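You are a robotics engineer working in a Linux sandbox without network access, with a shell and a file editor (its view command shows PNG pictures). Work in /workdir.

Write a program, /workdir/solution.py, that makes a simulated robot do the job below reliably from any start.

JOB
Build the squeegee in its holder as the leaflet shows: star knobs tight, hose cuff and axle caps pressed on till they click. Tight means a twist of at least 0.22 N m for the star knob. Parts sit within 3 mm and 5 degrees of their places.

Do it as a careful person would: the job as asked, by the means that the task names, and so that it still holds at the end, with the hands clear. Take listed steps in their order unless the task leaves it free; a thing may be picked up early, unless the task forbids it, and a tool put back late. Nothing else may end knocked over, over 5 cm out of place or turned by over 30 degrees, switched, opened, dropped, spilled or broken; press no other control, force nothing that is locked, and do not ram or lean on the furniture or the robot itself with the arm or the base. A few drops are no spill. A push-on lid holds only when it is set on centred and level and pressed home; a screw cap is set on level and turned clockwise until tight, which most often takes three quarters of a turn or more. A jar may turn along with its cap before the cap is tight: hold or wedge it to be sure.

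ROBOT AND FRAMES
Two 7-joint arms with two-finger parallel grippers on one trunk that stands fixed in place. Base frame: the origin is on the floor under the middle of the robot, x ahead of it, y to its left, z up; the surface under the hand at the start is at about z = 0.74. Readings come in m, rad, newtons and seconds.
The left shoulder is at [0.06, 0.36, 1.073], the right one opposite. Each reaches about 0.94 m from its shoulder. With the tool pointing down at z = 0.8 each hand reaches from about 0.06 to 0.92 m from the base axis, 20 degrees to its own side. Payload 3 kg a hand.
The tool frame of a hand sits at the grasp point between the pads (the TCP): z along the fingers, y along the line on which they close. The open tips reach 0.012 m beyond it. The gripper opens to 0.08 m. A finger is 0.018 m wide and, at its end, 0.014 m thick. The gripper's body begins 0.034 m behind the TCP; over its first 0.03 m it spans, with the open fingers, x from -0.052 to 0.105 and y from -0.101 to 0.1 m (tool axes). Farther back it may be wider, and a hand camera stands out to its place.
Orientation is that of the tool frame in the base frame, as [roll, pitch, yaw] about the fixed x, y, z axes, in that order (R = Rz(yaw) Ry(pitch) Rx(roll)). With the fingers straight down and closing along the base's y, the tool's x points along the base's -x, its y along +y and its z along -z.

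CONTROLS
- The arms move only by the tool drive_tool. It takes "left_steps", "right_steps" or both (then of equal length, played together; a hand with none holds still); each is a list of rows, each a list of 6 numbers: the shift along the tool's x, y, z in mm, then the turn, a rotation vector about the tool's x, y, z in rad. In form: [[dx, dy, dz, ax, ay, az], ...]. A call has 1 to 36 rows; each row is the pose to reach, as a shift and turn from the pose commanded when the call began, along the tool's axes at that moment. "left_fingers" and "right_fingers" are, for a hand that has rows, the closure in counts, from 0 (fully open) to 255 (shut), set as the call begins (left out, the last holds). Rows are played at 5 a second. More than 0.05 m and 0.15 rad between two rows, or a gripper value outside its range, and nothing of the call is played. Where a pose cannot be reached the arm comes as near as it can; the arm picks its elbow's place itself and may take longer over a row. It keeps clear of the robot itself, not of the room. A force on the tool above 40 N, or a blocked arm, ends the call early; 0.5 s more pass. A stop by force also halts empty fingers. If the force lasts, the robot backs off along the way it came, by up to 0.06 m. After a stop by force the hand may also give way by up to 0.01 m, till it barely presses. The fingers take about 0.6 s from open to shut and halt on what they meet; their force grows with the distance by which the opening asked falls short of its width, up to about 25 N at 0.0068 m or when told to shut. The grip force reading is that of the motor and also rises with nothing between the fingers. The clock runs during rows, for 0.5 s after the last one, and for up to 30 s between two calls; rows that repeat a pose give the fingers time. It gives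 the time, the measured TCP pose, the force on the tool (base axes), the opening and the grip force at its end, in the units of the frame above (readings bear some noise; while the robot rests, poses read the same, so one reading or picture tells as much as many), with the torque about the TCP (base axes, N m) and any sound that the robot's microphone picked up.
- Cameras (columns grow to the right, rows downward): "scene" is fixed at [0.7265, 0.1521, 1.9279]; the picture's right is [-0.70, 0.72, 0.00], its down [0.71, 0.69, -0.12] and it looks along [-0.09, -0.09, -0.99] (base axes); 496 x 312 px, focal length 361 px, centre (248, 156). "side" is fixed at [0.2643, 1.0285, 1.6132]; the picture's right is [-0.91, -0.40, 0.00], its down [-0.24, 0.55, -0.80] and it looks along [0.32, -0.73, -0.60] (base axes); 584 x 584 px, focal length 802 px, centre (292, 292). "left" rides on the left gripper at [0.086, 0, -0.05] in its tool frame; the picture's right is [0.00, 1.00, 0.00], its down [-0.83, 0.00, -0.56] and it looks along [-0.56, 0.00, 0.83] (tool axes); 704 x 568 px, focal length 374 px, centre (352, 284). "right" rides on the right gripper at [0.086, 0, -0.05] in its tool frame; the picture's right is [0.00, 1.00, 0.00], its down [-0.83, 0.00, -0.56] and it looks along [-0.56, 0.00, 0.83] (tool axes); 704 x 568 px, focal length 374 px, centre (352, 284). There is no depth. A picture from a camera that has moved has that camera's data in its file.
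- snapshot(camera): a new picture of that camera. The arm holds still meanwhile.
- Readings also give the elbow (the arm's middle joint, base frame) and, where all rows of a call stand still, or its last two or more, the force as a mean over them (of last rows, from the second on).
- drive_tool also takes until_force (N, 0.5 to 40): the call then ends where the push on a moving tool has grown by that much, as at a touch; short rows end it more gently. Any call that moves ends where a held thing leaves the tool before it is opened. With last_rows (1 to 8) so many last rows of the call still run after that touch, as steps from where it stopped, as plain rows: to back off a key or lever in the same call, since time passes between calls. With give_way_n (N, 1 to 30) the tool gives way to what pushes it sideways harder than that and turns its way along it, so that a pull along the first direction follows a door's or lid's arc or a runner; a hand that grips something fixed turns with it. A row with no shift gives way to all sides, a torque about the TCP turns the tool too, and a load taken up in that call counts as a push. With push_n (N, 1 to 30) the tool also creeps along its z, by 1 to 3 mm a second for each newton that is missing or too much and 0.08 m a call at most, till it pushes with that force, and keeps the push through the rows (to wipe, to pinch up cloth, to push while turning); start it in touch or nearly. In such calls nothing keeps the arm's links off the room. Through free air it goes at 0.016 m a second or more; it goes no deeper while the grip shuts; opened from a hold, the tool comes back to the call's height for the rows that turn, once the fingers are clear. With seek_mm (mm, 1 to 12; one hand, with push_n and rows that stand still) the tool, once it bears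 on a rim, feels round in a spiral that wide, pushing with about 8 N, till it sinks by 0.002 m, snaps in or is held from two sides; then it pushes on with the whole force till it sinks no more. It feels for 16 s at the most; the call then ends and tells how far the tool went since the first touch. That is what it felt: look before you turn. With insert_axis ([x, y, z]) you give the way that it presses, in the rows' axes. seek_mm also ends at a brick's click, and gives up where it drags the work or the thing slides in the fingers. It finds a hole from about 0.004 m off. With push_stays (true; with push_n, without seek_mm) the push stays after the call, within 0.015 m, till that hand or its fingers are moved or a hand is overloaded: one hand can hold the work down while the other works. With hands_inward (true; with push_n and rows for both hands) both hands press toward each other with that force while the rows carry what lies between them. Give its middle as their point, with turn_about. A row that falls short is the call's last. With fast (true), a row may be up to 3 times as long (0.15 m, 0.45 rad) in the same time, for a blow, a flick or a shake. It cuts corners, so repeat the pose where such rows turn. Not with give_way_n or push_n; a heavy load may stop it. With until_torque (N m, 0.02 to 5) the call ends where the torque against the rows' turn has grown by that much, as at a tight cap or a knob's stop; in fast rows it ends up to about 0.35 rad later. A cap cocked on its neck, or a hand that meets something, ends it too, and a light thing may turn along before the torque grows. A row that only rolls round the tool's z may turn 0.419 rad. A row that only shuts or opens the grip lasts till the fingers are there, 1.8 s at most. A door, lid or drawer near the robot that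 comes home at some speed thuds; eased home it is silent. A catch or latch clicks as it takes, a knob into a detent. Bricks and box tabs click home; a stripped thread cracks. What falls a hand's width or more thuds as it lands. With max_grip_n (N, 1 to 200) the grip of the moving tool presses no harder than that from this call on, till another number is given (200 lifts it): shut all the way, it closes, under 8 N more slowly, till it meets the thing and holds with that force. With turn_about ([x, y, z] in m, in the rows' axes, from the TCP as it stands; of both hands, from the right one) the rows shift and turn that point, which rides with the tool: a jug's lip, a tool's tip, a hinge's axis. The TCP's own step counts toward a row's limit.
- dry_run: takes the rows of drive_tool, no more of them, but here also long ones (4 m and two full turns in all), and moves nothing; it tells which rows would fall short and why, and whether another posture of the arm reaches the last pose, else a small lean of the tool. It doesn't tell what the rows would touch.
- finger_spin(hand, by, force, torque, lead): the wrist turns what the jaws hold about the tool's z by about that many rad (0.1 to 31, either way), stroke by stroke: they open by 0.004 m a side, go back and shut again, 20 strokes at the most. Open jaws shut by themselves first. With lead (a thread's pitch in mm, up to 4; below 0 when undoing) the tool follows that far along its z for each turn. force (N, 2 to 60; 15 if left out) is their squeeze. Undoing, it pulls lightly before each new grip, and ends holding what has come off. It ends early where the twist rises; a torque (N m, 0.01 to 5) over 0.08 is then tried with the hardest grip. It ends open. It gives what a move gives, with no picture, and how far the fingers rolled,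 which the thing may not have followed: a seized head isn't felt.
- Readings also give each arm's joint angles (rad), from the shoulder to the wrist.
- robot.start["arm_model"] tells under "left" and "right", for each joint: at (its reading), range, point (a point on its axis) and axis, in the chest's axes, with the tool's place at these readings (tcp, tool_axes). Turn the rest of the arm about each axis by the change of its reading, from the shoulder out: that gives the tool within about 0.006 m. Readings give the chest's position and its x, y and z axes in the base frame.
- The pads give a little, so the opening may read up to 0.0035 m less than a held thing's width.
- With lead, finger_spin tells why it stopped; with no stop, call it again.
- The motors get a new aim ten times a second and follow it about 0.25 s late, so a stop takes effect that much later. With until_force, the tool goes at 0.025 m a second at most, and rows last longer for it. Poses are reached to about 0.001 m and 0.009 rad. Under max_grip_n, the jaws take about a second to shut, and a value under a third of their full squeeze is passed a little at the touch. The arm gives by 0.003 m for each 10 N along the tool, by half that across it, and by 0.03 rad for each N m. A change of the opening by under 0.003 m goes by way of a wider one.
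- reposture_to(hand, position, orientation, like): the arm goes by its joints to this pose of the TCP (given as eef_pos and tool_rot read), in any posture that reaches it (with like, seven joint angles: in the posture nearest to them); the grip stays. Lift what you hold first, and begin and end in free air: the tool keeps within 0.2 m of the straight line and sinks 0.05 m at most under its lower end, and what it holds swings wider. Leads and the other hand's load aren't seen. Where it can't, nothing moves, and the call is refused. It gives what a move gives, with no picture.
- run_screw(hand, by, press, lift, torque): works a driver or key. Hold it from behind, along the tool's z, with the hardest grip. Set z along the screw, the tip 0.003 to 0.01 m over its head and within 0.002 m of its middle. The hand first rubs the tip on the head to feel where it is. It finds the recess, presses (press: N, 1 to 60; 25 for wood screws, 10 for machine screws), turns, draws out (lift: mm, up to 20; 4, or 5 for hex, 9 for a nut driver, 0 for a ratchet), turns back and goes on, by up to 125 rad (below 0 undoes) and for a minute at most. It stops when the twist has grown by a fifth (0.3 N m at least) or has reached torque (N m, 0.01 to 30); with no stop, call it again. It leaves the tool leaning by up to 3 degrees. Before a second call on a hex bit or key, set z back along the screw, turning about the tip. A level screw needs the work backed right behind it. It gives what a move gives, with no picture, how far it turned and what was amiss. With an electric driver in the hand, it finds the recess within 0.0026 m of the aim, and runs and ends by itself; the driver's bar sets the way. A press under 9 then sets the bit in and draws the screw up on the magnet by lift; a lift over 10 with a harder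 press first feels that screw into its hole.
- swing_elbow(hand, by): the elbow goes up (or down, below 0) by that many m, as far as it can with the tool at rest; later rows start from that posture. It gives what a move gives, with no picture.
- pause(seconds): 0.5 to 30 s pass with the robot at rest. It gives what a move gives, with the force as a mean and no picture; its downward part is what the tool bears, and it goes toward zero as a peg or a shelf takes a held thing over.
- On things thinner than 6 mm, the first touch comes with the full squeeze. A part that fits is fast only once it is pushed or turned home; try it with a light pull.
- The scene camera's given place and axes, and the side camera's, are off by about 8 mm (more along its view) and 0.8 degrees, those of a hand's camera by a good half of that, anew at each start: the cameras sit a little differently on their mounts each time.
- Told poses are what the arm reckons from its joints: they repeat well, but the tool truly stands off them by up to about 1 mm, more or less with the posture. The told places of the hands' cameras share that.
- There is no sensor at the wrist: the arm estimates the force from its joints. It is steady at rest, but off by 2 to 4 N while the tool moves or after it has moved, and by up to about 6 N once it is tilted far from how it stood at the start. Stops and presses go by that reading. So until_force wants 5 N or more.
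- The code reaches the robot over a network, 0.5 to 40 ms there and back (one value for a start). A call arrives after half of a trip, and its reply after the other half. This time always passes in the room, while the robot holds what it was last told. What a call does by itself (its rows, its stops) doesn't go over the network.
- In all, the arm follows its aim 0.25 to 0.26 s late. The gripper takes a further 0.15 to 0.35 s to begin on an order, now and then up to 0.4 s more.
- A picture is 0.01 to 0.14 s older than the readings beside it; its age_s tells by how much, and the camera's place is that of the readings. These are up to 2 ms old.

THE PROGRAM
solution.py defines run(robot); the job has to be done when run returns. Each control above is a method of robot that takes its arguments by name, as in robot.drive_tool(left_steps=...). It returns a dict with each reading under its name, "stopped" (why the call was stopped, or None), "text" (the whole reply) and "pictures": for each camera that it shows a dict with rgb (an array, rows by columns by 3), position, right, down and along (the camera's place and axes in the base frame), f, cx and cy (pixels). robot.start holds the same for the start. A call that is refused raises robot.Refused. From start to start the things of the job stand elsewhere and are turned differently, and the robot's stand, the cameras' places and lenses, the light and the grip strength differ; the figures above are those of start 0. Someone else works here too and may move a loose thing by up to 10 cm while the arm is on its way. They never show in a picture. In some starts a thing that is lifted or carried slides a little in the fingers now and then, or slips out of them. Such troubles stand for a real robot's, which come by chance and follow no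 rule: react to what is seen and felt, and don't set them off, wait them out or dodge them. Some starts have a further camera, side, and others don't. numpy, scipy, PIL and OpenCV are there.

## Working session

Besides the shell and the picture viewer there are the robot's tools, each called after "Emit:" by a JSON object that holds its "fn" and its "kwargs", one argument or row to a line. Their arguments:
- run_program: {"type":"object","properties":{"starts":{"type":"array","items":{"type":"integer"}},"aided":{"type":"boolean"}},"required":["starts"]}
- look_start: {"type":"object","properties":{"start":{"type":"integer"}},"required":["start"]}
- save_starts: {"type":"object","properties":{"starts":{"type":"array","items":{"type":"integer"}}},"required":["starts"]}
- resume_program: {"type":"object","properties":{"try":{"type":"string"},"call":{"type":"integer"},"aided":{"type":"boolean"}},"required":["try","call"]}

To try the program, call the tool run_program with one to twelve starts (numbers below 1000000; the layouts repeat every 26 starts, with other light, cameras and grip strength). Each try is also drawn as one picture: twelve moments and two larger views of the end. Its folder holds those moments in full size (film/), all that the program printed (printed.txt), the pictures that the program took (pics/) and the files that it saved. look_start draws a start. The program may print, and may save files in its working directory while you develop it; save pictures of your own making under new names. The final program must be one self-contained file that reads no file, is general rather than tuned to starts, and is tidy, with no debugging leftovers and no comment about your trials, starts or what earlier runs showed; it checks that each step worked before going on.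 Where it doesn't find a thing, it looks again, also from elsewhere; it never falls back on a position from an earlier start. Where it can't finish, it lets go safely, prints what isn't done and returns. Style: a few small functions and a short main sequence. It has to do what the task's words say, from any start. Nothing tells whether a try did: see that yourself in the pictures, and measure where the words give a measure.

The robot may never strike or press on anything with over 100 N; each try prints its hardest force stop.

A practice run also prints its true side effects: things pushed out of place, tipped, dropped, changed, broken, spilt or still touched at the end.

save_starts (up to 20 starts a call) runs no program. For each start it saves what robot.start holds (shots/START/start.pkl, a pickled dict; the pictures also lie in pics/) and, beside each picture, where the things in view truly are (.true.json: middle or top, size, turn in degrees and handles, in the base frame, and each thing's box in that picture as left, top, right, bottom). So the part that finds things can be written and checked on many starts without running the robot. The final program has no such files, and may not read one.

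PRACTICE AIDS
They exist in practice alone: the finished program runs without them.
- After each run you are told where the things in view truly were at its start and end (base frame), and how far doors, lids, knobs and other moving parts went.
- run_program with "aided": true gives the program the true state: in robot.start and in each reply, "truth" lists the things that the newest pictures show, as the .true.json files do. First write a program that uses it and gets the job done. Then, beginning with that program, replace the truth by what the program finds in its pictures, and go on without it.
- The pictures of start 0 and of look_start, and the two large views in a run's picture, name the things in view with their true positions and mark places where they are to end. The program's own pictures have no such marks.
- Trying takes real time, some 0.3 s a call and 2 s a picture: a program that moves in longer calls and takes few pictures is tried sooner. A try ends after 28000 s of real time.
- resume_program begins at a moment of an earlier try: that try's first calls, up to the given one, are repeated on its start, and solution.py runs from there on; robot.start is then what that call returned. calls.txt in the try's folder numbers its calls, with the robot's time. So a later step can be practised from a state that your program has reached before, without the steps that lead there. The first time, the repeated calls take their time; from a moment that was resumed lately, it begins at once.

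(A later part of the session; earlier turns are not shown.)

```bash
cd /workdir && ls && ls src dev tools runs && cat build.sh && wc -l src/* dev/*
```

```text
__pycache__
build.sh
dev
pics
runs
shots
solution.py
src
start0
tools
dev:
debug.py
e1.py
e2.py
e3.py
e4.py
lib0.py
t1.py

runs:
003_start0
004_start0
005_start0
006_start0
007_start0
007_start13

src:
10_geometry.py
20_hand.py
30_vision.py
40_survey.py

tools:
ba.py
edge.py
geo.py
m.py
meas.py
off.py
sheet.py
#!/bin/bash
cd /workdir
if [ "$1" = final ]; then cat src/*.py > solution.py
elif [ -z "$1" ]; then cat src/*.py dev/debug.py > solution.py
else cat src/*.py "$@" dev/debug.py > solution.py; fi
python3 -m py_compile solution.py
  163 src/10_geometry.py
  125 src/20_hand.py
  249 src/30_vision.py
   25 src/40_survey.py
   52 dev/debug.py
   12 dev/e1.py
   24 dev/e2.py
   29 dev/e3.py
   21 dev/e4.py
   50 dev/lib0.py
   13 dev/t1.py
  763 total
```

```bash
cd /workdir && cat src/10_geometry.py src/20_hand.py
```

```text
"""Builds the squeegee in its holder, step by step as the leaflet shows.

Each hand first calibrates its camera on the slots of the squeegee body. Each part is then
found by its colour, measured by fitting its outline, measured again in the fingers, set on
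with a guarded move and checked. The tool leans away from the shoulder to gain reach.
Lengths are in metres and angles in radians; a pose is a 4 x 4 matrix in the base frame.
"""
from dataclasses import dataclass, field

import cv2
import numpy as np
from scipy.optimize import least_squares
from scipy.spatial.transform import Rotation

TABLE = 0.74
PLATE = 0.052               # top of the body over the bench
ARC = 0.6                   # radius of the body, the strips and the cover
SLOT_OFFSET, SLOT_HALF_WIDTH, SLOT_END = 0.022, 0.0032, 0.1727
STUDS, AXLES = (0.135, 0.06, -0.06, -0.135), (0.205, -0.205)
STUD_TOP, AXLE_TOP, NECK_TOP = 0.0345, 0.0315, 0.047     # over the top of the body
WRIST_REACH = 0.713
TRAVEL = 0.93               # height of the TCP between places


class Setback(Exception):
    """A step did not go as planned."""


# ---------------------------------------------------------------- poses

def shift(x=0.0, y=0.0, z=0.0):
    pose = np.eye(4)
    pose[:3, 3] = x, y, z
    return pose


def turn(x=0.0, y=0.0, z=0.0):
    pose = np.eye(4)
    pose[:3, :3] = Rotation.from_rotvec([x, y, z]).as_matrix()
    return pose


def twist(step):
    return shift(*step[:3]) @ turn(*step[3:])


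def untwist(pose):
    return np.r_[pose[:3, 3], Rotation.from_matrix(pose[:3, :3]).as_rotvec()]


def apply(pose, points):
    return np.asarray(points) @ pose[:3, :3].T + pose[:3, 3]


inv = np.linalg.inv
DOWN = np.diag([-1.0, 1.0, -1.0, 1.0])


def tool(position, yaw, lean=0.0, roll=0.0):
    """A tool pose. At yaw 0 the camera is on the robot's side; a lean lifts the camera."""
    return shift(*position) @ turn(z=yaw) @ turn(y=lean) @ turn(x=roll) @ DOWN


def raised(pose, by):
    return shift(z=by) @ pose


def at_height(pose, z):
    return raised(pose, z - pose[2, 3])


def heading(pose):
    return np.arctan2(pose[1, 0], pose[0, 0])


def distance(a, b):
    return np.linalg.norm(a[:3, 3] - b[:3, 3])


def sag(y):
    """How far the arc runs ahead of its middle at y."""
    return ARC - np.sqrt(ARC ** 2 - np.square(y))


def on_arc(y, z=0.0, x=0.0):
    return shift(sag(y) + x, y, z)


# ---------------------------------------------------------------- parts

def ring(radius, z, count=32, lobes=0.0):
    angle = np.linspace(0, 2 * np.pi, count, endpoint=False)
    radius = radius + lobes * np.cos(5 * angle)
    return np.c_[radius * np.cos(angle), radius * np.sin(angle), np.full(count, z)]


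def turned(*profile):
    """Convex pieces of a turned part, from (radius, height) pairs in millimetres."""
    rings = [ring(r / 1000, z / 1000) for r, z in profile]
    return [np.vstack(pair) for pair in zip(rings, rings[1:])]


def swept(half_length, *sections):
    """Convex pieces of an arc, from cross-sections of (half width, height) in millimetres."""
    pieces, stations = [], np.linspace(-half_length, half_length, 19)
    for section in sections:
        cuts = [[(sag(y) + side * w / 1000, y, z / 1000) for w, z in section for side in (-1, 1)]
                for y in stations]
        pieces += [np.array(a + b) for a, b in zip(cuts, cuts[1:])]
    return pieces


def star():
    """Convex pieces of the star knob: its hub and the wedges of its five-lobed head."""
    low, high = ring(0.0155, 0.0135, 40, 0.002), ring(0.0155, 0.025, 40, 0.002)
    wedges = [np.array([low[i - 1], low[i], high[i - 1], high[i], (0, 0, 0.0135), (0, 0, 0.026)])
              for i in range(40)]
    return wedges + turned((10, 0), (10, 14))


@dataclass(eq=False)
class Kind:
    name: str
    pieces: list
    contrast: tuple         # weights of R, G and B in which the part outshines its background
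    hue: tuple              # log(R/G) and log(B/G) under the bench's white balance
    brightness: tuple = (25, 400)
    hue_spread: float = 0.3
    rims: list = field(default_factory=list)    # dark holes in the top, as (x, y, z, radius)
    grip_width: float = 0.0
    grip_height: float = 0.001                  # of the fingertips over the part's foot
    squeeze: float = 200

    def __post_init__(self):
        corners = np.vstack(self.pieces)
        self.height = corners[:, 2].max()
        self.radius = np.linalg.norm(corners[:, :2], axis=1).max()


WARM, WHITE = (1, 0, -1), (1, 0, 0)
STRIP = swept(0.17, [(1.4, 0), (2.2, 1), (2.2, 40)], [(4.8, 40), (4.8, 48.2), (4, 49)])
PLAIN = Kind("plain rubber strip", STRIP, (1, -1, 0), (0.85, -0.05), grip_width=0.0096)
NOTCHED = Kind("notched rubber strip", STRIP, (0, 1, -1), (0.41, -0.87), grip_width=0.0096)
COVER = Kind("clamp cover", swept(0.168, [(27.5, 0), (27.5, 9)]), (0, 0, -1), (-0.04, 0.09),
             (40, 125), 0.12, grip_width=0.055)
WASHER = Kind("thick washer", turned((12, 0), (12, 8)), WHITE, (-0.02, 0.03), (175, 400), 0.11,
              grip_width=0.024)
KNOB = Kind("star knob", star(), WARM, (0.08, -1.15), (70, 400), 0.7, grip_width=0.032,
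            grip_height=0.011)
GRID = Kind("debris grid", turned((11, 0), (11, 18)), WARM, (0.8, -0.75), hue_spread=0.42,
            grip_width=0.022, grip_height=0.008)
SEAL = Kind("neck seal", turned((22.5, 0), (22.5, 8)), (-1, 2, -1), (-0.72, -0.32),
            grip_width=0.045, squeeze=5)
CUFF = Kind("hose cuff", turned((19, 0), (19, 15), (18, 16), (18, 55)), (-1.4, 0, 1),
            (-0.7, 0.55), hue_spread=0.35, grip_width=0.036, grip_height=0.033)
BUSH = Kind("flanged bush", turned((12, 0), (12, 3), (8, 3), (8, 21)), WARM, (0.21, -0.85),
            hue_spread=0.55, grip_width=0.016, grip_height=0.005)
WHEEL = Kind("bumper wheel", turned((25.5, 0), (27, 1.5), (27, 15.5), (25.5, 17)), WHITE,
             (-0.03, 0.04), (160, 400), 0.11, rims=[(0, 0, 0.017, 0.0168)], grip_width=0.054,
             grip_height=0.006)
CAP = Kind("axle cap", turned((11, 0), (11, 13), (7, 15)), (1, -1, 0), (1.2, -0.03),
           hue_spread=0.45, grip_width=0.022, grip_height=0.003)
ROUND = (WASHER, KNOB, GRID, SEAL, CUFF, BUSH, WHEEL, CAP)


# ---------------------------------------------------------------- moving

class Hand:
    """One arm with its gripper and camera. Both hands share one dict of readings."""

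    def __init__(self, robot, name, readings):
        self.robot, self.name, self.readings = robot, name, readings
        self.side = 1 if name == "left" else -1
        model = robot.start["arm_model"][name]
        self.shoulder = np.add(readings["chest position"], model["point"][0])
        self.aim = self.pose
        self.mount = np.zeros(6)        # true place of the camera, from its told place
        self.body = None                # the squeegee body as this hand sees it
        self.gain = bench_gain(robot.start["pictures"][name])

    def read(self, what):
        return np.array(self.readings[f"{self.name}_{what}"])

    @property
    def pose(self):
        pose = shift(*self.read("eef_pos"))
        pose[:3, :3] = Rotation.from_euler("xyz", self.read("tool_rot")).as_matrix()
        return pose

    @property
    def width(self):
        return float(self.read("gripper_width"))

    def bearing(self, position):
        return np.arctan2(position[1] - self.shoulder[1], position[0] - self.shoulder[0])

    def facing(self, position):
        """The yaw that puts the camera on the far side of the hand."""
        return self.bearing(position) - self.side * np.pi

    def angles(self, pose):
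        """Position, tilt vector and yaw of a tool pose, the yaw within the wrist's travel."""
        axis = np.cross([0, 0, -1], pose[:3, 2])
        sine = np.linalg.norm(axis)
        tilt = axis * np.arctan2(sine, -pose[2, 2]) / max(sine, 1e-12)
        middle = self.bearing(pose[:3, 3]) - self.side * 0.8
        yaw = heading(turn(*-tilt) @ pose @ DOWN)
        return np.r_[pose[:3, 3], tilt, middle + (yaw - middle + np.pi) % (2 * np.pi) - np.pi]

    def reaches(self, *poses):
        for pose in poses:
            span = self.shoulder - apply(pose, [0, 0, -0.207])
            along = span @ pose[:3, 2]
            across = np.linalg.norm(span - along * pose[:3, 2]) - 0.088
            wrist = self.side * (self.angles(pose)[6] - self.bearing(pose[:3, 3]))
            if np.hypot(along, across) > WRIST_REACH or not -3.52 < wrist < 1.9:
                return False
        return True

    def leaning(self, position, least=0.3):
        """The pose at this position that faces away from the shoulder and is within reach."""
        poses = [tool(position, self.facing(position), lean) for lean in np.arange(least, 0.9, 0.02)]
        return next((pose for pose in poses if self.reaches(pose)), poses[-1])

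    def play(self, poses, width=None, **options):
        """Plays one row for each pose. Returns why the call ended early, or None."""
        rows = [untwist(inv(self.aim) @ pose) * [1000, 1000, 1000, 1, 1, 1] for pose in poses]
        options[self.name + "_steps"] = np.round(rows, 5).tolist()
        if width is not None:
            options[self.name + "_fingers"] = int(np.clip(round(255 * (1 - width / 0.08)), 0, 255))
        reply = self.robot.drive_tool(**options)
        self.readings.update(reply)
        short = "out of reach" if "out of reach" in reply["text"] else None
        ended = reply["stopped"] or short
        self.aim = self.pose if ended else poses[-1]
        return ended

    def path(self, goals, pace):
        poses, start = [], self.angles(self.aim)
        for goal in map(self.angles, goals):
            step = goal - start
            swing = np.linalg.norm(step[3:6]) + abs(step[6])
            count = int(max(np.linalg.norm(step[:3]) / pace, swing / 0.14)) + 1
            for q in np.linspace(start, goal, count + 1)[1:]:
                poses.append(shift(*q[:3]) @ turn(*q[3:6]) @ turn(z=q[6]) @ DOWN)
            start = goal
        return poses

    def go(self, *goals, width=None, pace=0.045, settle=2):
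        """Moves through free air by way of the goals."""
        poses = self.path(goals, pace)
        poses += poses[-1:] * settle
        while poses:
            swings = [np.linalg.norm(untwist(inv(self.aim) @ pose)[3:]) for pose in poses[:36]]
            count = next((i for i, swing in enumerate(swings) if swing > 2.8), len(swings))
            ended = self.play(poses[:count], width)
            if ended:
                raise Setback(f"the {self.name} hand was stopped: {ended}")
            poses, width = poses[count:], None
        if settle and distance(self.pose, self.aim) > 0.001:
            self.aim = self.pose

    def trim(self, goal):
        """Moves to the goal and takes up what the arm leaves of the way."""
        self.go(goal)
        miss = untwist(inv(self.pose) @ goal)
        if np.linalg.norm(miss[:3]) > 0.0004 or np.linalg.norm(miss[3:]) > 0.004:
            self.play([self.aim @ twist(miss)] * 2)

    def travel(self, goal, width=None, height=TRAVEL, pace=0.045):
        """Goes up, across and down to the goal."""
        up = at_height(self.aim, max(height, self.aim[2, 3]))
        self.go(up, at_height(goal, max(height, goal[2, 3])), goal, width=width, pace=pace)

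    def feel(self, by, force=6):
        """Goes straight down. Returns whether it met something on the way."""
        return bool(self.play(self.path([raised(self.aim, -by)], 0.005), until_force=force))

    def grip(self, width, squeeze=200):
        self.play([self.aim], width, max_grip_n=squeeze)

    def look(self):
        return View(self.robot.snapshot(camera=self.name)["pictures"][self.name], self)

    def park(self):
        rest = np.r_[self.shoulder[:2] + [0.45, self.side * 0.1], 1.02]
        if distance(self.aim, shift(*rest)) > 0.01:
            self.travel(tool(rest, -self.side * 2.6, 0.2))
```

```bash
cd /workdir && cat src/30_vision.py src/40_survey.py dev/t1.py dev/debug.py tools/off.py
```

```text
# ---------------------------------------------------------------- seeing

BENCH = np.array([135.0, 163.0, 188.0], np.float32)


def sample(image, pixels):
    pixels = pixels.astype(np.float32)
    return cv2.remap(image, pixels[..., 0], pixels[..., 1], cv2.INTER_LINEAR,
                     borderMode=cv2.BORDER_REPLICATE)


def hues(rgb):
    light = np.log(rgb + 4)
    return light[..., [0, 2]] - light[..., 1:2]


def bench_gain(picture):
    """Gains of R, G and B that give the bench its usual colour in this camera."""
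    view = View(picture)
    patch, seen = view.from_above(view.rgb, TABLE, (0.78, picture["position"][1]), (0.17, 0.2), 0.004)
    return BENCH / np.median(patch[seen], axis=0)


def finger_pieces(width):
    """Convex pieces of both fingers in the tool frame."""
    tip = [(x, y, z) for x in (-0.0095, 0.0095) for y in (0, 0.0135) for z in (-0.006, 0.012)]
    shank = [(x, y, z) for x in (-0.0105, 0.0105)
             for y, z in ((0.008, -0.006), (0.0135, -0.006), (0.027, -0.022), (0.01, -0.036), (0.027, -0.036))]
    return [(np.array(piece) + [0, width / 2, 0]) * [1, side, 1] for piece in (tip, shank) for side in (-1, 1)]


class View:
    """A picture with its camera; that of a hand is white balanced and knows what is hidden."""

    def __init__(self, picture, hand=None):
        self.rgb = picture["rgb"].astype(np.float32)
        self.told = shift(*picture["position"])
        axes = np.array([picture["right"], picture["down"], picture["along"]]).T
        self.told[:3, :3] = Rotation.from_matrix(axes).as_matrix()
        self.focal, self.centre = picture["f"], np.array([picture["cx"], picture["cy"]]) - 0.5
        self.mount = hand.mount if hand else np.zeros(6)
        self.open = np.pad(np.ones(np.subtract(self.rgb.shape[:2], 6), np.uint8), 3)
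        if hand:
            self.tcp = hand.pose
            self.rgb *= hand.gain
            self.expose()
            self.hide(finger_pieces(hand.width), self.tcp, 3 if hand.mount.any() else 25)

    def expose(self):
        coarse = cv2.blur(self.rgb, (5, 5))[::5, ::5]
        bench = coarse[np.linalg.norm(hues(coarse) - hues(BENCH), axis=-1) < 0.05]
        if len(bench) > 300:
            self.rgb *= BENCH[1] / np.percentile(bench[:, 1], 65)

    @property
    def camera(self):
        return self.told @ twist(self.mount)

    def project(self, points, camera=None):
        local = apply(inv(self.camera if camera is None else camera), points)
        return local[..., :2] / np.maximum(local[..., 2:], 0.01) * self.focal + self.centre

    def ground(self, pixel, z):
        """The point at height z that is seen at this pixel."""
        camera = self.camera
        ray = camera[:3, :3] @ np.r_[(np.asarray(pixel) - self.centre) / self.focal, 1]
        return camera[:3, 3] + ray * (z - camera[2, 3]) / min(ray[2], -1e-6)

    def shows(self, pixels):
        return sample(self.open, pixels[None])[0] > 0

    def hulls(self, pieces, pose):
        """The outline in the picture of each piece, as its corners and their pixels."""
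        pixels = np.split(self.project(apply(pose, np.vstack(pieces))), np.cumsum([len(p) for p in pieces]))
        for corners, spots in zip(pieces, pixels):
            order = cv2.convexHull(spots.astype(np.float32), returnPoints=False)[:, 0]
            yield corners[order], spots[order]

    def paint(self, pieces, pose):
        mask = np.zeros_like(self.open)
        for _, spots in self.hulls(pieces, pose):
            cv2.fillConvexPoly(mask, np.round(spots * 16).astype(np.int32), 1, shift=4)
        return mask

    def hide(self, pieces, pose, margin=4):
        self.open[cv2.dilate(self.paint(pieces, pose), np.ones((2 * margin + 1,) * 2)) > 0] = 0

    def channel(self, weights):
        return cv2.GaussianBlur(self.rgb @ np.float32(weights), (0, 0), 0.8)

    def coloured(self, kind):
        """Mask of the pixels that have the colour of this kind of part."""
        rgb = cv2.GaussianBlur(self.rgb, (0, 0), 0.8)
        light = rgb.mean(axis=-1)
        near = np.linalg.norm(hues(rgb) - kind.hue, axis=-1) < kind.hue_spread
        return (near & (light > kind.brightness[0]) & (light < kind.brightness[1])).astype(np.uint8) & self.open

    def from_above(self, image, z, middle, half, step):
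        """The image laid on the plane at height z (rows along x), and where it is seen."""
        x, y = (m + np.arange(-round(h / step), round(h / step) + 1) * step for m, h in zip(middle, half))
        pixels = self.project(np.stack(np.broadcast_arrays(x[:, None], y[None], z), axis=-1))
        return sample(image, pixels), sample(self.open, pixels) > 0


def find_edges(image, pixels, normals, reach):
    """The steepest fall of the image along each normal: its offset in pixels and its steepness."""
    offsets = np.arange(-reach - 1, reach + 1.1, 0.5)
    lines = pixels[:, None] + offsets[:, None] * normals[:, None]
    along = (normals[:, ::-1] * [1, -1])[:, None]
    profile = sum(sample(image, lines + k * along) for k in (-1, 0, 1)) / 3
    fall, offsets = profile[:, :-2] - profile[:, 2:], offsets[1:-1]
    best = np.argmax((fall * np.exp(-0.5 * (offsets / reach) ** 2))[:, 1:-1], axis=1) + 1
    before, peak, after = (fall[np.arange(len(best)), best + k] for k in (-1, 0, 1))
    nudge = (before - after) / np.minimum(before - 2 * peak + after, -1e-6) / 4
    return offsets[best] + np.clip(nudge, -0.5, 0.5), np.where(peak >= np.maximum(before, after), peak, 0)


def image_normals(view, pose, points, outward):
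    """Normals in the picture of level edges with these outward directions."""
    pixels = view.project(apply(pose, points))
    along = view.project(apply(pose, points + 1e-4 * np.cross(outward, [0, 0, 1]))) - pixels
    out = view.project(apply(pose, points + 1e-4 * outward)) - pixels
    normals = along[:, ::-1] * [1, -1] / np.linalg.norm(along, axis=1, keepdims=True)
    return normals * np.sign(np.sum(normals * out, axis=1, keepdims=True))


def outline(view, kind, pose):
    """Points on the visible outline of a part, with their outward normals in the picture."""
    corners, spots = zip(*view.hulls(kind.pieces, pose))
    start, end = np.vstack(corners), np.vstack([np.roll(c, -1, axis=0) for c in corners])
    sides = np.vstack([np.roll(s, -1, axis=0) - s for s in spots])
    lengths = np.linalg.norm(sides, axis=1) + 1e-9
    counts = np.clip(np.ceil(lengths / 5), 1, 12).astype(int)
    index = np.repeat(np.arange(len(counts)), counts)
    share = (np.arange(len(index)) - (np.cumsum(counts) - counts)[index] + 0.5) / counts[index]
    points = start[index] + share[:, None] * (end - start)[index]
    normals = (sides[:, ::-1] * [1, -1] / lengths[:, None])[index]
    pixels = view.project(apply(pose, points))
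    outer = sample(view.paint(kind.pieces, pose) * 255, (pixels + 1.6 * normals)[None])[0] < 100
    points, normals = points[outer], normals[outer]
    for x, y, z, radius in kind.rims:
        rim = ring(radius, z) + [x, y, 0]
        points = np.vstack([points, rim])
        normals = np.vstack([normals, image_normals(view, pose, rim, -ring(1, 0))])
    return points, normals


def slot_edges(view, _, pose):
    """Points on the edges of the body's slots, with normals toward the dark side."""
    points, outward = [], []
    y, across = np.linspace(-0.168, 0.168, 70), np.linspace(-0.0018, 0.0018, 6)
    for slot in (-SLOT_OFFSET, SLOT_OFFSET):
        for side in (-1, 1):
            points += [np.c_[sag(y) + slot + side * SLOT_HALF_WIDTH, y, 0 * y],
                       np.c_[sag(SLOT_END) + slot + across, side * SLOT_END + 0 * across, 0 * across]]
            outward += [-side * np.c_[1 + 0 * y, -y / ARC, 0 * y], np.tile([0, -side, 0], (len(across), 1))]
    points = np.vstack(points)
    return points, image_normals(view, pose, points, np.vstack(outward))


def match_edges(view, image, kind, pose, reach, edges):
    """Model points, their normals, the pixels where edges were found, and which count."""
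    points, normals = edges(view, kind, pose)
    pixels = view.project(apply(pose, points))
    shown = view.shows(pixels)
    if shown.sum() < 12:
        raise Setback("a part is out of sight")
    points, normals, pixels = points[shown], normals[shown], pixels[shown]
    offsets, steepness = find_edges(image, pixels, normals, reach)
    return points, normals, pixels + offsets[:, None] * normals, steepness > max(4, 0.15 * np.percentile(steepness, 80))


def fit(view, kind, pose, spread, frame=None, reaches=(8, 4, 2), edges=outline):
    """Fits a pose to the edges in a view; spread says how free it is along the frame's axes.

    Returns the pose and the share of the outline that lies on an edge of the picture.
    """
    image = view.channel(kind.contrast if kind else (1 / 3, 1 / 3, 1 / 3))
    frame = pose if frame is None else frame
    spread, local, step = np.array(spread), inv(frame) @ pose, np.zeros(6)
    for reach in reaches:
        points, normals, found, clear = match_edges(view, image, kind, pose, reach, edges)

        def misses(trial):
            spots = view.project(apply(frame @ twist(trial * spread) @ local, points))
            return np.sum((spots - found) * normals, axis=1)

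        slopes = np.array([misses(step + d) - misses(step - d) for d in 1e-3 * np.eye(6)]).T / 2e-3
        for _ in range(4):
            miss = misses(step)
            weighted = slopes.T * clear / (1 + (miss / (0.25 * reach + 0.2)) ** 2)
            step = step - np.linalg.solve(weighted @ slopes + np.eye(6), weighted @ miss + step)
        pose = frame @ twist(step * spread) @ local
    return pose, np.mean(clear & (abs(misses(step)) < 1.3))


def match_arc(view, image, z, bands):
    """The pose on the plane at z where the image is high along bands of (x, half width, half length, value)."""
    step, middle, half = 0.002, np.array([0.74, 0.0]), np.array([0.34, 0.65])
    plan, seen = view.from_above(image, z, middle, half, step)
    plan[~seen] = np.median(plan[seen])
    grid = np.stack(np.meshgrid(np.arange(-70, 71), np.arange(-125, 126), [0], indexing="ij"), axis=-1)[:, :, 0] * step
    best = (-np.inf, None)
    for yaw in np.arange(-0.4, 0.41, 0.02):
        x, y, _ = apply(turn(z=-yaw), grid).transpose(2, 0, 1)
        pattern = np.zeros(x.shape, np.float32)
        for offset, half_width, half_length, value in bands:
            pattern[(abs(x - sag(y) - offset) < half_width) & (abs(y) < half_length)] = value
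        pattern[pattern < 0] *= pattern[pattern > 0].sum() / -pattern[pattern < 0].sum()
        scores = cv2.filter2D(plan, -1, pattern / pattern[pattern > 0].sum(), borderType=cv2.BORDER_REPLICATE)
        cell = np.unravel_index(np.argmax(scores), scores.shape)
        if scores[cell] > best[0]:
            best = (scores[cell], shift(*(middle - half + np.array(cell) * step), z) @ turn(z=yaw))
    return best[1]


LEVEL = (0.02, 0.02, 0.0003, 0, 0, 0.2)     # spread of a part that stands on the bench


def find_body(view):
    bands = [(0, 0.042, 0.24, -1), (0, 0.03, 0.222, 1),
             (-SLOT_OFFSET, 0.003, SLOT_END, -4), (SLOT_OFFSET, 0.003, SLOT_END, -4)]
    guess = match_arc(view, view.channel(WHITE), TABLE + PLATE, bands)
    return fit(view, None, guess, (0.02, 0.02, 0.01, 0.01, 0.01, 0.1), reaches=(6, 4, 3, 2), edges=slot_edges)


def calibrate(hand, views):
    """Finds the camera's true mount and the body's pose from several views of the slots."""
    fits = [find_body(view) for view in views]
    sightings = [(view, match_edges(view, view.channel((1 / 3,) * 3), None, pose, 2, slot_edges))
                 for view, (pose, support) in zip(views, fits) if support > 0.4]
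    if len(sightings) < 3:
        raise Setback("the body was not seen clearly")
    rough = max(fits, key=lambda result: result[1])[0]
    rough = shift(*rough[:2, 3], TABLE + PLATE) @ turn(z=heading(rough))
    spread = np.r_[[0.005] * 3, [0.008] * 3, 0.02, 0.02, 0.002, 1e-5, 1e-5, 0.05, [0.0003] * 3 * len(sightings)]

    def misses(trial):
        mount, offset, *errors = np.split(trial * spread, [6, *range(12, len(spread), 3)])
        result = [trial]
        for (view, (points, normals, found, clear)), error in zip(sightings, errors):
            spots = view.project(apply(rough @ twist(offset), points) + error, view.told @ twist(mount))
            result.append(np.sum((spots - found) * normals, axis=1)[clear])
        return np.concatenate(result)

    solution = least_squares(misses, np.zeros(len(spread)), loss="soft_l1").x * spread
    hand.mount, hand.body = solution[:6], rough @ twist(solution[6:12])


# ---------------------------------------------------------------- finding things

def overlook(hand, spot, yaw, pitch, span):
    """The tool pose from which the camera looks at a spot from this far away."""
    pose = tool((0, 0, 0), yaw, pitch)
    sight = apply(pose, [0.086, 0, -0.05]) + span * apply(pose, [-0.38, 0, 0.925])
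    return shift(*(np.asarray(spot) - sight)) @ pose


def learn_body(hand):
    """Looks at the body from several sides to calibrate the hand's camera."""
    side, spot = hand.side, np.array([0.8, 0.0, TABLE + PLATE])
    hand.travel(overlook(hand, spot + [0, side * 0.08, 0], -side * np.pi, 0.4, 0.3), width=0.08)
    views = [hand.look()]
    body, _ = find_body(views[0])
    for y, yaw, lean, height in ((0.12, np.pi, 0.45, 0.085), (0.12, np.pi / 2, 0, 0.1), (0.05, 0, -0.3, 0.12)):
        pose = tool(apply(body, [-0.02, side * y, height]), -side * yaw, lean)
        while not hand.reaches(pose):
            pose = shift(-0.01, side * 0.003) @ pose
        hand.go(pose, settle=3)
        views.append(hand.look())
    calibrate(hand, views)
    return views


def run(robot):
    readings = dict(robot.start)
    hands = [Hand(robot, n, readings) for n in ("left", "right")]
    hands[1].park()
    for hand in hands:
        learn_body(hand)
        print(hand.name, np.round(hand.mount * 1000, 1), mm(hand.body))
        for y in (0.2, 0.45):
            hand.travel(overlook(hand, (0.77, hand.side * y + hand.body[1, 3] * 0.7, TABLE), -hand.side * np.pi, 0.4, 0.34))
            hand.look()
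        hand.park()


# ======== dev hooks
import pickle, time, traceback
np.set_printoptions(precision=4, suppress=True, linewidth=200)
LOG = []; EVENTS = []; VERBOSE = [False]; HANDS = {}
def note(*a):
    t = HANDS['left'].readings['t'] if HANDS else 0
    line = f"[{t:.0f} c{CALLS[0]} v{len(LOG)-1}] " + ' '.join(str(x) for x in a); EVENTS.append(line)
    with open('trace.txt', 'a') as f: f.write(line + '\n')
CALLS = [0]
def mm(p): return np.round(untwist(p) * 1000, 1).tolist()
_init = Hand.__init__
def _i(self, robot, name, readings):
    _init(self, robot, name, readings); HANDS[name] = self
Hand.__init__ = _i
def _look(self):
    CALLS[0] += 1
    pic = self.robot.snapshot(camera=self.name)["pictures"][self.name]
    v = View(pic, self); v.index = len(LOG)
    import inspect
    LOG.append(dict({k: x for k, x in pic.items() if k != 'rgb'}, jpg=cv2.imencode('.png', pic['rgb'])[1] if SAVE_PICS else None, cam=self.name, tcp=self.pose, width=self.width, gain=self.gain, mount=self.mount, body=self.body, fits=[], tag=inspect.stack()[1].function, t=self.readings['t']))
    return v
SAVE_PICS = False
Hand.look = _look
_fit = fit
def fit(view, kind, pose, *a, **k):
    r = _fit(view, kind, pose, *a, **k)
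    if hasattr(view, 'index'):
        LOG[view.index]['fits'].append((kind.name if kind else 'body', pose, r[0], r[1]))
        note('  fit', kind.name if kind else 'body', 'sup %.2f' % r[1], 'at', np.round(r[0][:3, 3], 4).tolist(), 'moved', mm(inv(pose) @ r[0]))
    return r
_play = Hand.play
def _p(self, poses, width=None, **o):
    CALLS[0] += 1
    import inspect
    e = _play(self, poses, width, **dict(o))
    r = self.readings
    extra = ' | '.join(l for l in r['text'].split('\n') if not l.startswith(('t:', 'left_', 'right_', 'chest', 'left j', 'right j')))
    who = '>'.join(f.function for f in inspect.stack()[1:4][::-1])
    note(self.name[0], who, len(poses), 'w>%.4f' % width if width is not None else '', o or '', 'p', self.read('eef_pos').tolist(), 'miss', np.round((self.pose[:3, 3] - poses[-1][:3, 3]) * 1000, 1).tolist(), 'F', self.read('ft_force').tolist(), 'T', self.read('ft_torque').tolist(), 'w', self.width, float(self.read('grip_force')), extra)
    return e
Hand.play = _p
def dump():
    pickle.dump(LOG, open('log.pkl', 'wb'))
_run = run
def run(robot):
    t0 = time.time()
    try: _run(robot)
    except Exception: 
        note(traceback.format_exc()); print(traceback.format_exc()[-600:])
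    dump(); print('real s', round(time.time() - t0), 'cpu', round(time.process_time()))
"""offline access to the program's code and to the views of a run"""
import glob,pickle,sys,os,json
from PIL import Image
exec(''.join(open(f).read() for f in sorted(glob.glob('/workdir/src/*.py'))))
np.set_printoptions(precision=4,suppress=True,linewidth=200)
KINDS={k.name:k for k in (PLAIN,NOTCHED,COVER)+ROUND}
def mm(p): return np.round(untwist(p)*1000,1).tolist()
class Fake: pass
def rundir(r):
    r=str(r)
    return r if os.path.isdir(r) and '/' in r else sorted(glob.glob(f'/workdir/runs/{int(r):03d}_*'))[0]
def load(r):
    d=rundir(r); log=pickle.load(open(d+'/log.pkl','rb'))
    files=[f for f in sorted(glob.glob(d+'/pics/*.png'),key=lambda f:int(os.path.basename(f).split('_')[0])) if not os.path.basename(f).startswith('000') and f.endswith(('left.png','right.png'))]
    files=files[len(files)-len(log):]
    for e,f in zip(log,files): e['file']=f
    return log
def view_of(e,mount=None):
    h=Fake(); h.mount=e['mount'] if mount is None else mount; h.pose=e['tcp']; h.width=e['width']; h.gain=e['gain']
    return View(dict(e,rgb=np.array(Image.open(e['file']).convert('RGB'))),h)
def draw(v,fits,zoom=1.0,crop=None):
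    im=np.clip(v.rgb,0,255).astype(np.uint8)
    M=np.array([[zoom,0,0],[0,zoom,0]],float); size=(int(704*zoom),int(568*zoom))
    if crop is not None: M[:,2]=crop[2]/2-zoom*np.array(crop[:2]); size=(crop[2],crop[2])
    im=cv2.warpAffine(im,M,size,flags=cv2.INTER_CUBIC) if zoom>=1 or crop is not None else cv2.resize(im,size,interpolation=cv2.INTER_AREA)
    for name,pose in fits:
        k=KINDS.get(name); p,n=(outline if k else slot_edges)(v,k,pose); uv=v.project(apply(pose,p)); uv=uv[v.shows(uv)]
        for q in np.round(uv@M[:,:2].T+M[:,2]).astype(int):
            if 0<=q[0]<size[0]-1 and 0<=q[1]<size[1]-1: im[q[1]:q[1]+1+(zoom>=.7),q[0]:q[0]+1+(zoom>=.7)]=(255,0,255) if k else (0,255,0)
    return im
def tile(ims,cols,f='/tmp/a.png'):
    ims=list(ims)
    while len(ims)%cols: ims.append(ims[0]*0)
    Image.fromarray(np.vstack([np.hstack(ims[i:i+cols]) for i in range(0,len(ims),cols)])).save(f)
if __name__=='__main__':
    log=load(sys.argv[1]); cols=int(sys.argv[2]); zoom=float(sys.argv[3]); idx=[]
    for a in sys.argv[4:]: idx+=list(range(*map(int,a.split(':')))) if ':' in a else [int(a)]
    ims=[]
    for i in idx or range(len(log)):
        if i>=len(log): break
        e=log[i]; v=view_of(e); last={}
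        for n,_,p,s in e['fits']: last[n]=p
        crop=None
        if zoom>1.5:
            ps=[(n,p) for n,p in last.items() if n!='body']
            crop=(*(v.project(apply(ps[-1][1],[0,0,KINDS[ps[-1][0]].height/2])) if ps else (352,400)),int(os.environ.get('SZ',360)))
        im=draw(v,last.items(),zoom,crop); cv2.putText(im,f"{i} {e['tag']}",(4,16),0,0.5,(255,0,255),2); ims.append(im)
    tile(ims,cols)
```

```bash
cd /workdir; ls runs/007_start0 runs/007_start0/pics; python3 tools/off.py runs/007_start13 4 0.55
```

```text
runs/007_start0:
calls.txt
film
film.png
log.pkl
pics
printed.txt
solution.py
trace.txt

runs/007_start0/pics:
000_left.json
000_left.png
000_right.json
000_right.png
000_scene.json
000_scene.png
000_side.json
000_side.png
006_left.json
006_left.png
008_left.json
008_left.png
011_left.json
011_left.png
013_left.json
013_left.png
017_left.json
017_left.png
019_left.json
019_left.png
023_right.json
023_right.png
026_right.json
026_right.png
028_right.json
028_right.png
031_right.json
031_right.png
035_right.json
035_right.png
037_right.json
037_right.png
```

View /tmp/a.png

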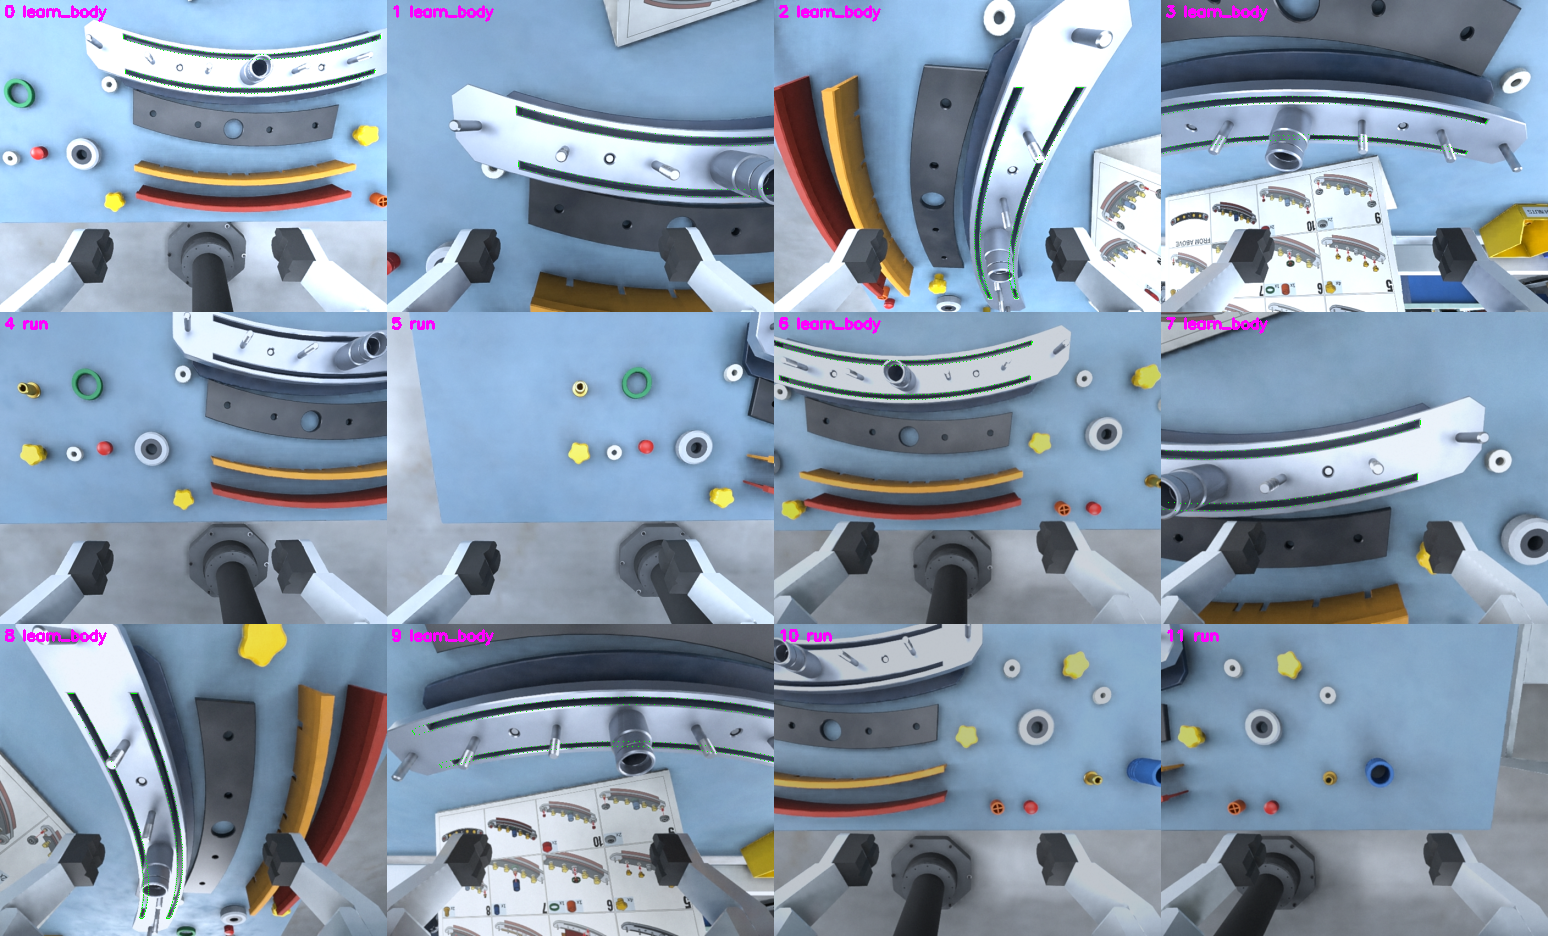

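```bash
cd /workdir && cat runs/007_start13/trace.txt | grep fit | cut -c1-150; python3 tools/off.py runs/007_start13 2 1.1 3 9 7 8
```

```text
[13 c4 v0]   fit body sup 0.67 at [0.8527, 0.0022, 0.7902] moved [0.7, -1.8, -1.8, 0.8, -0.9, 4.8]
[23 c10 v3]   fit body sup 0.67 at [0.8527, 0.0022, 0.7902] moved [0.7, -1.8, -1.8, 0.8, -0.9, 4.8]
[23 c10 v3]   fit body sup 0.69 at [0.8531, 0.0013, 0.7902] moved [-0.9, -6.7, -1.8, 6.2, -4.0, 1.8]
[23 c10 v3]   fit body sup 0.72 at [0.8549, -0.0026, 0.7903] moved [0.9, -0.6, -1.7, 4.4, 5.0, 4.2]
[23 c10 v3]   fit body sup 0.77 at [0.8584, -0.0007, 0.7912] moved [1.4, -26.7, -0.8, -5.3, -0.0, 42.2]
[40 c18 v6]   fit body sup 0.70 at [0.8609, 0.007, 0.7907] moved [0.9, 1.0, -1.3, 8.7, 4.1, 0.9]
[50 c24 v9]   fit body sup 0.70 at [0.8609, 0.007, 0.7907] moved [0.9, 1.0, -1.3, 8.7, 4.1, 0.9]
[50 c24 v9]   fit body sup 0.54 at [0.8614, 0.0068, 0.7915] moved [-0.6, 2.8, -0.5, 0.2, -0.9, 2.0]
[50 c24 v9]   fit body sup 0.53 at [0.8602, -0.0032, 0.7896] moved [0.2, 2.8, -2.4, -0.3, 0.1, -1.4]
[50 c24 v9]   fit body sup 0.57 at [0.8532, -0.0216, 0.7862] moved [3.4, 6.3, -5.8, 2.7, -2.3, -8.6]
```

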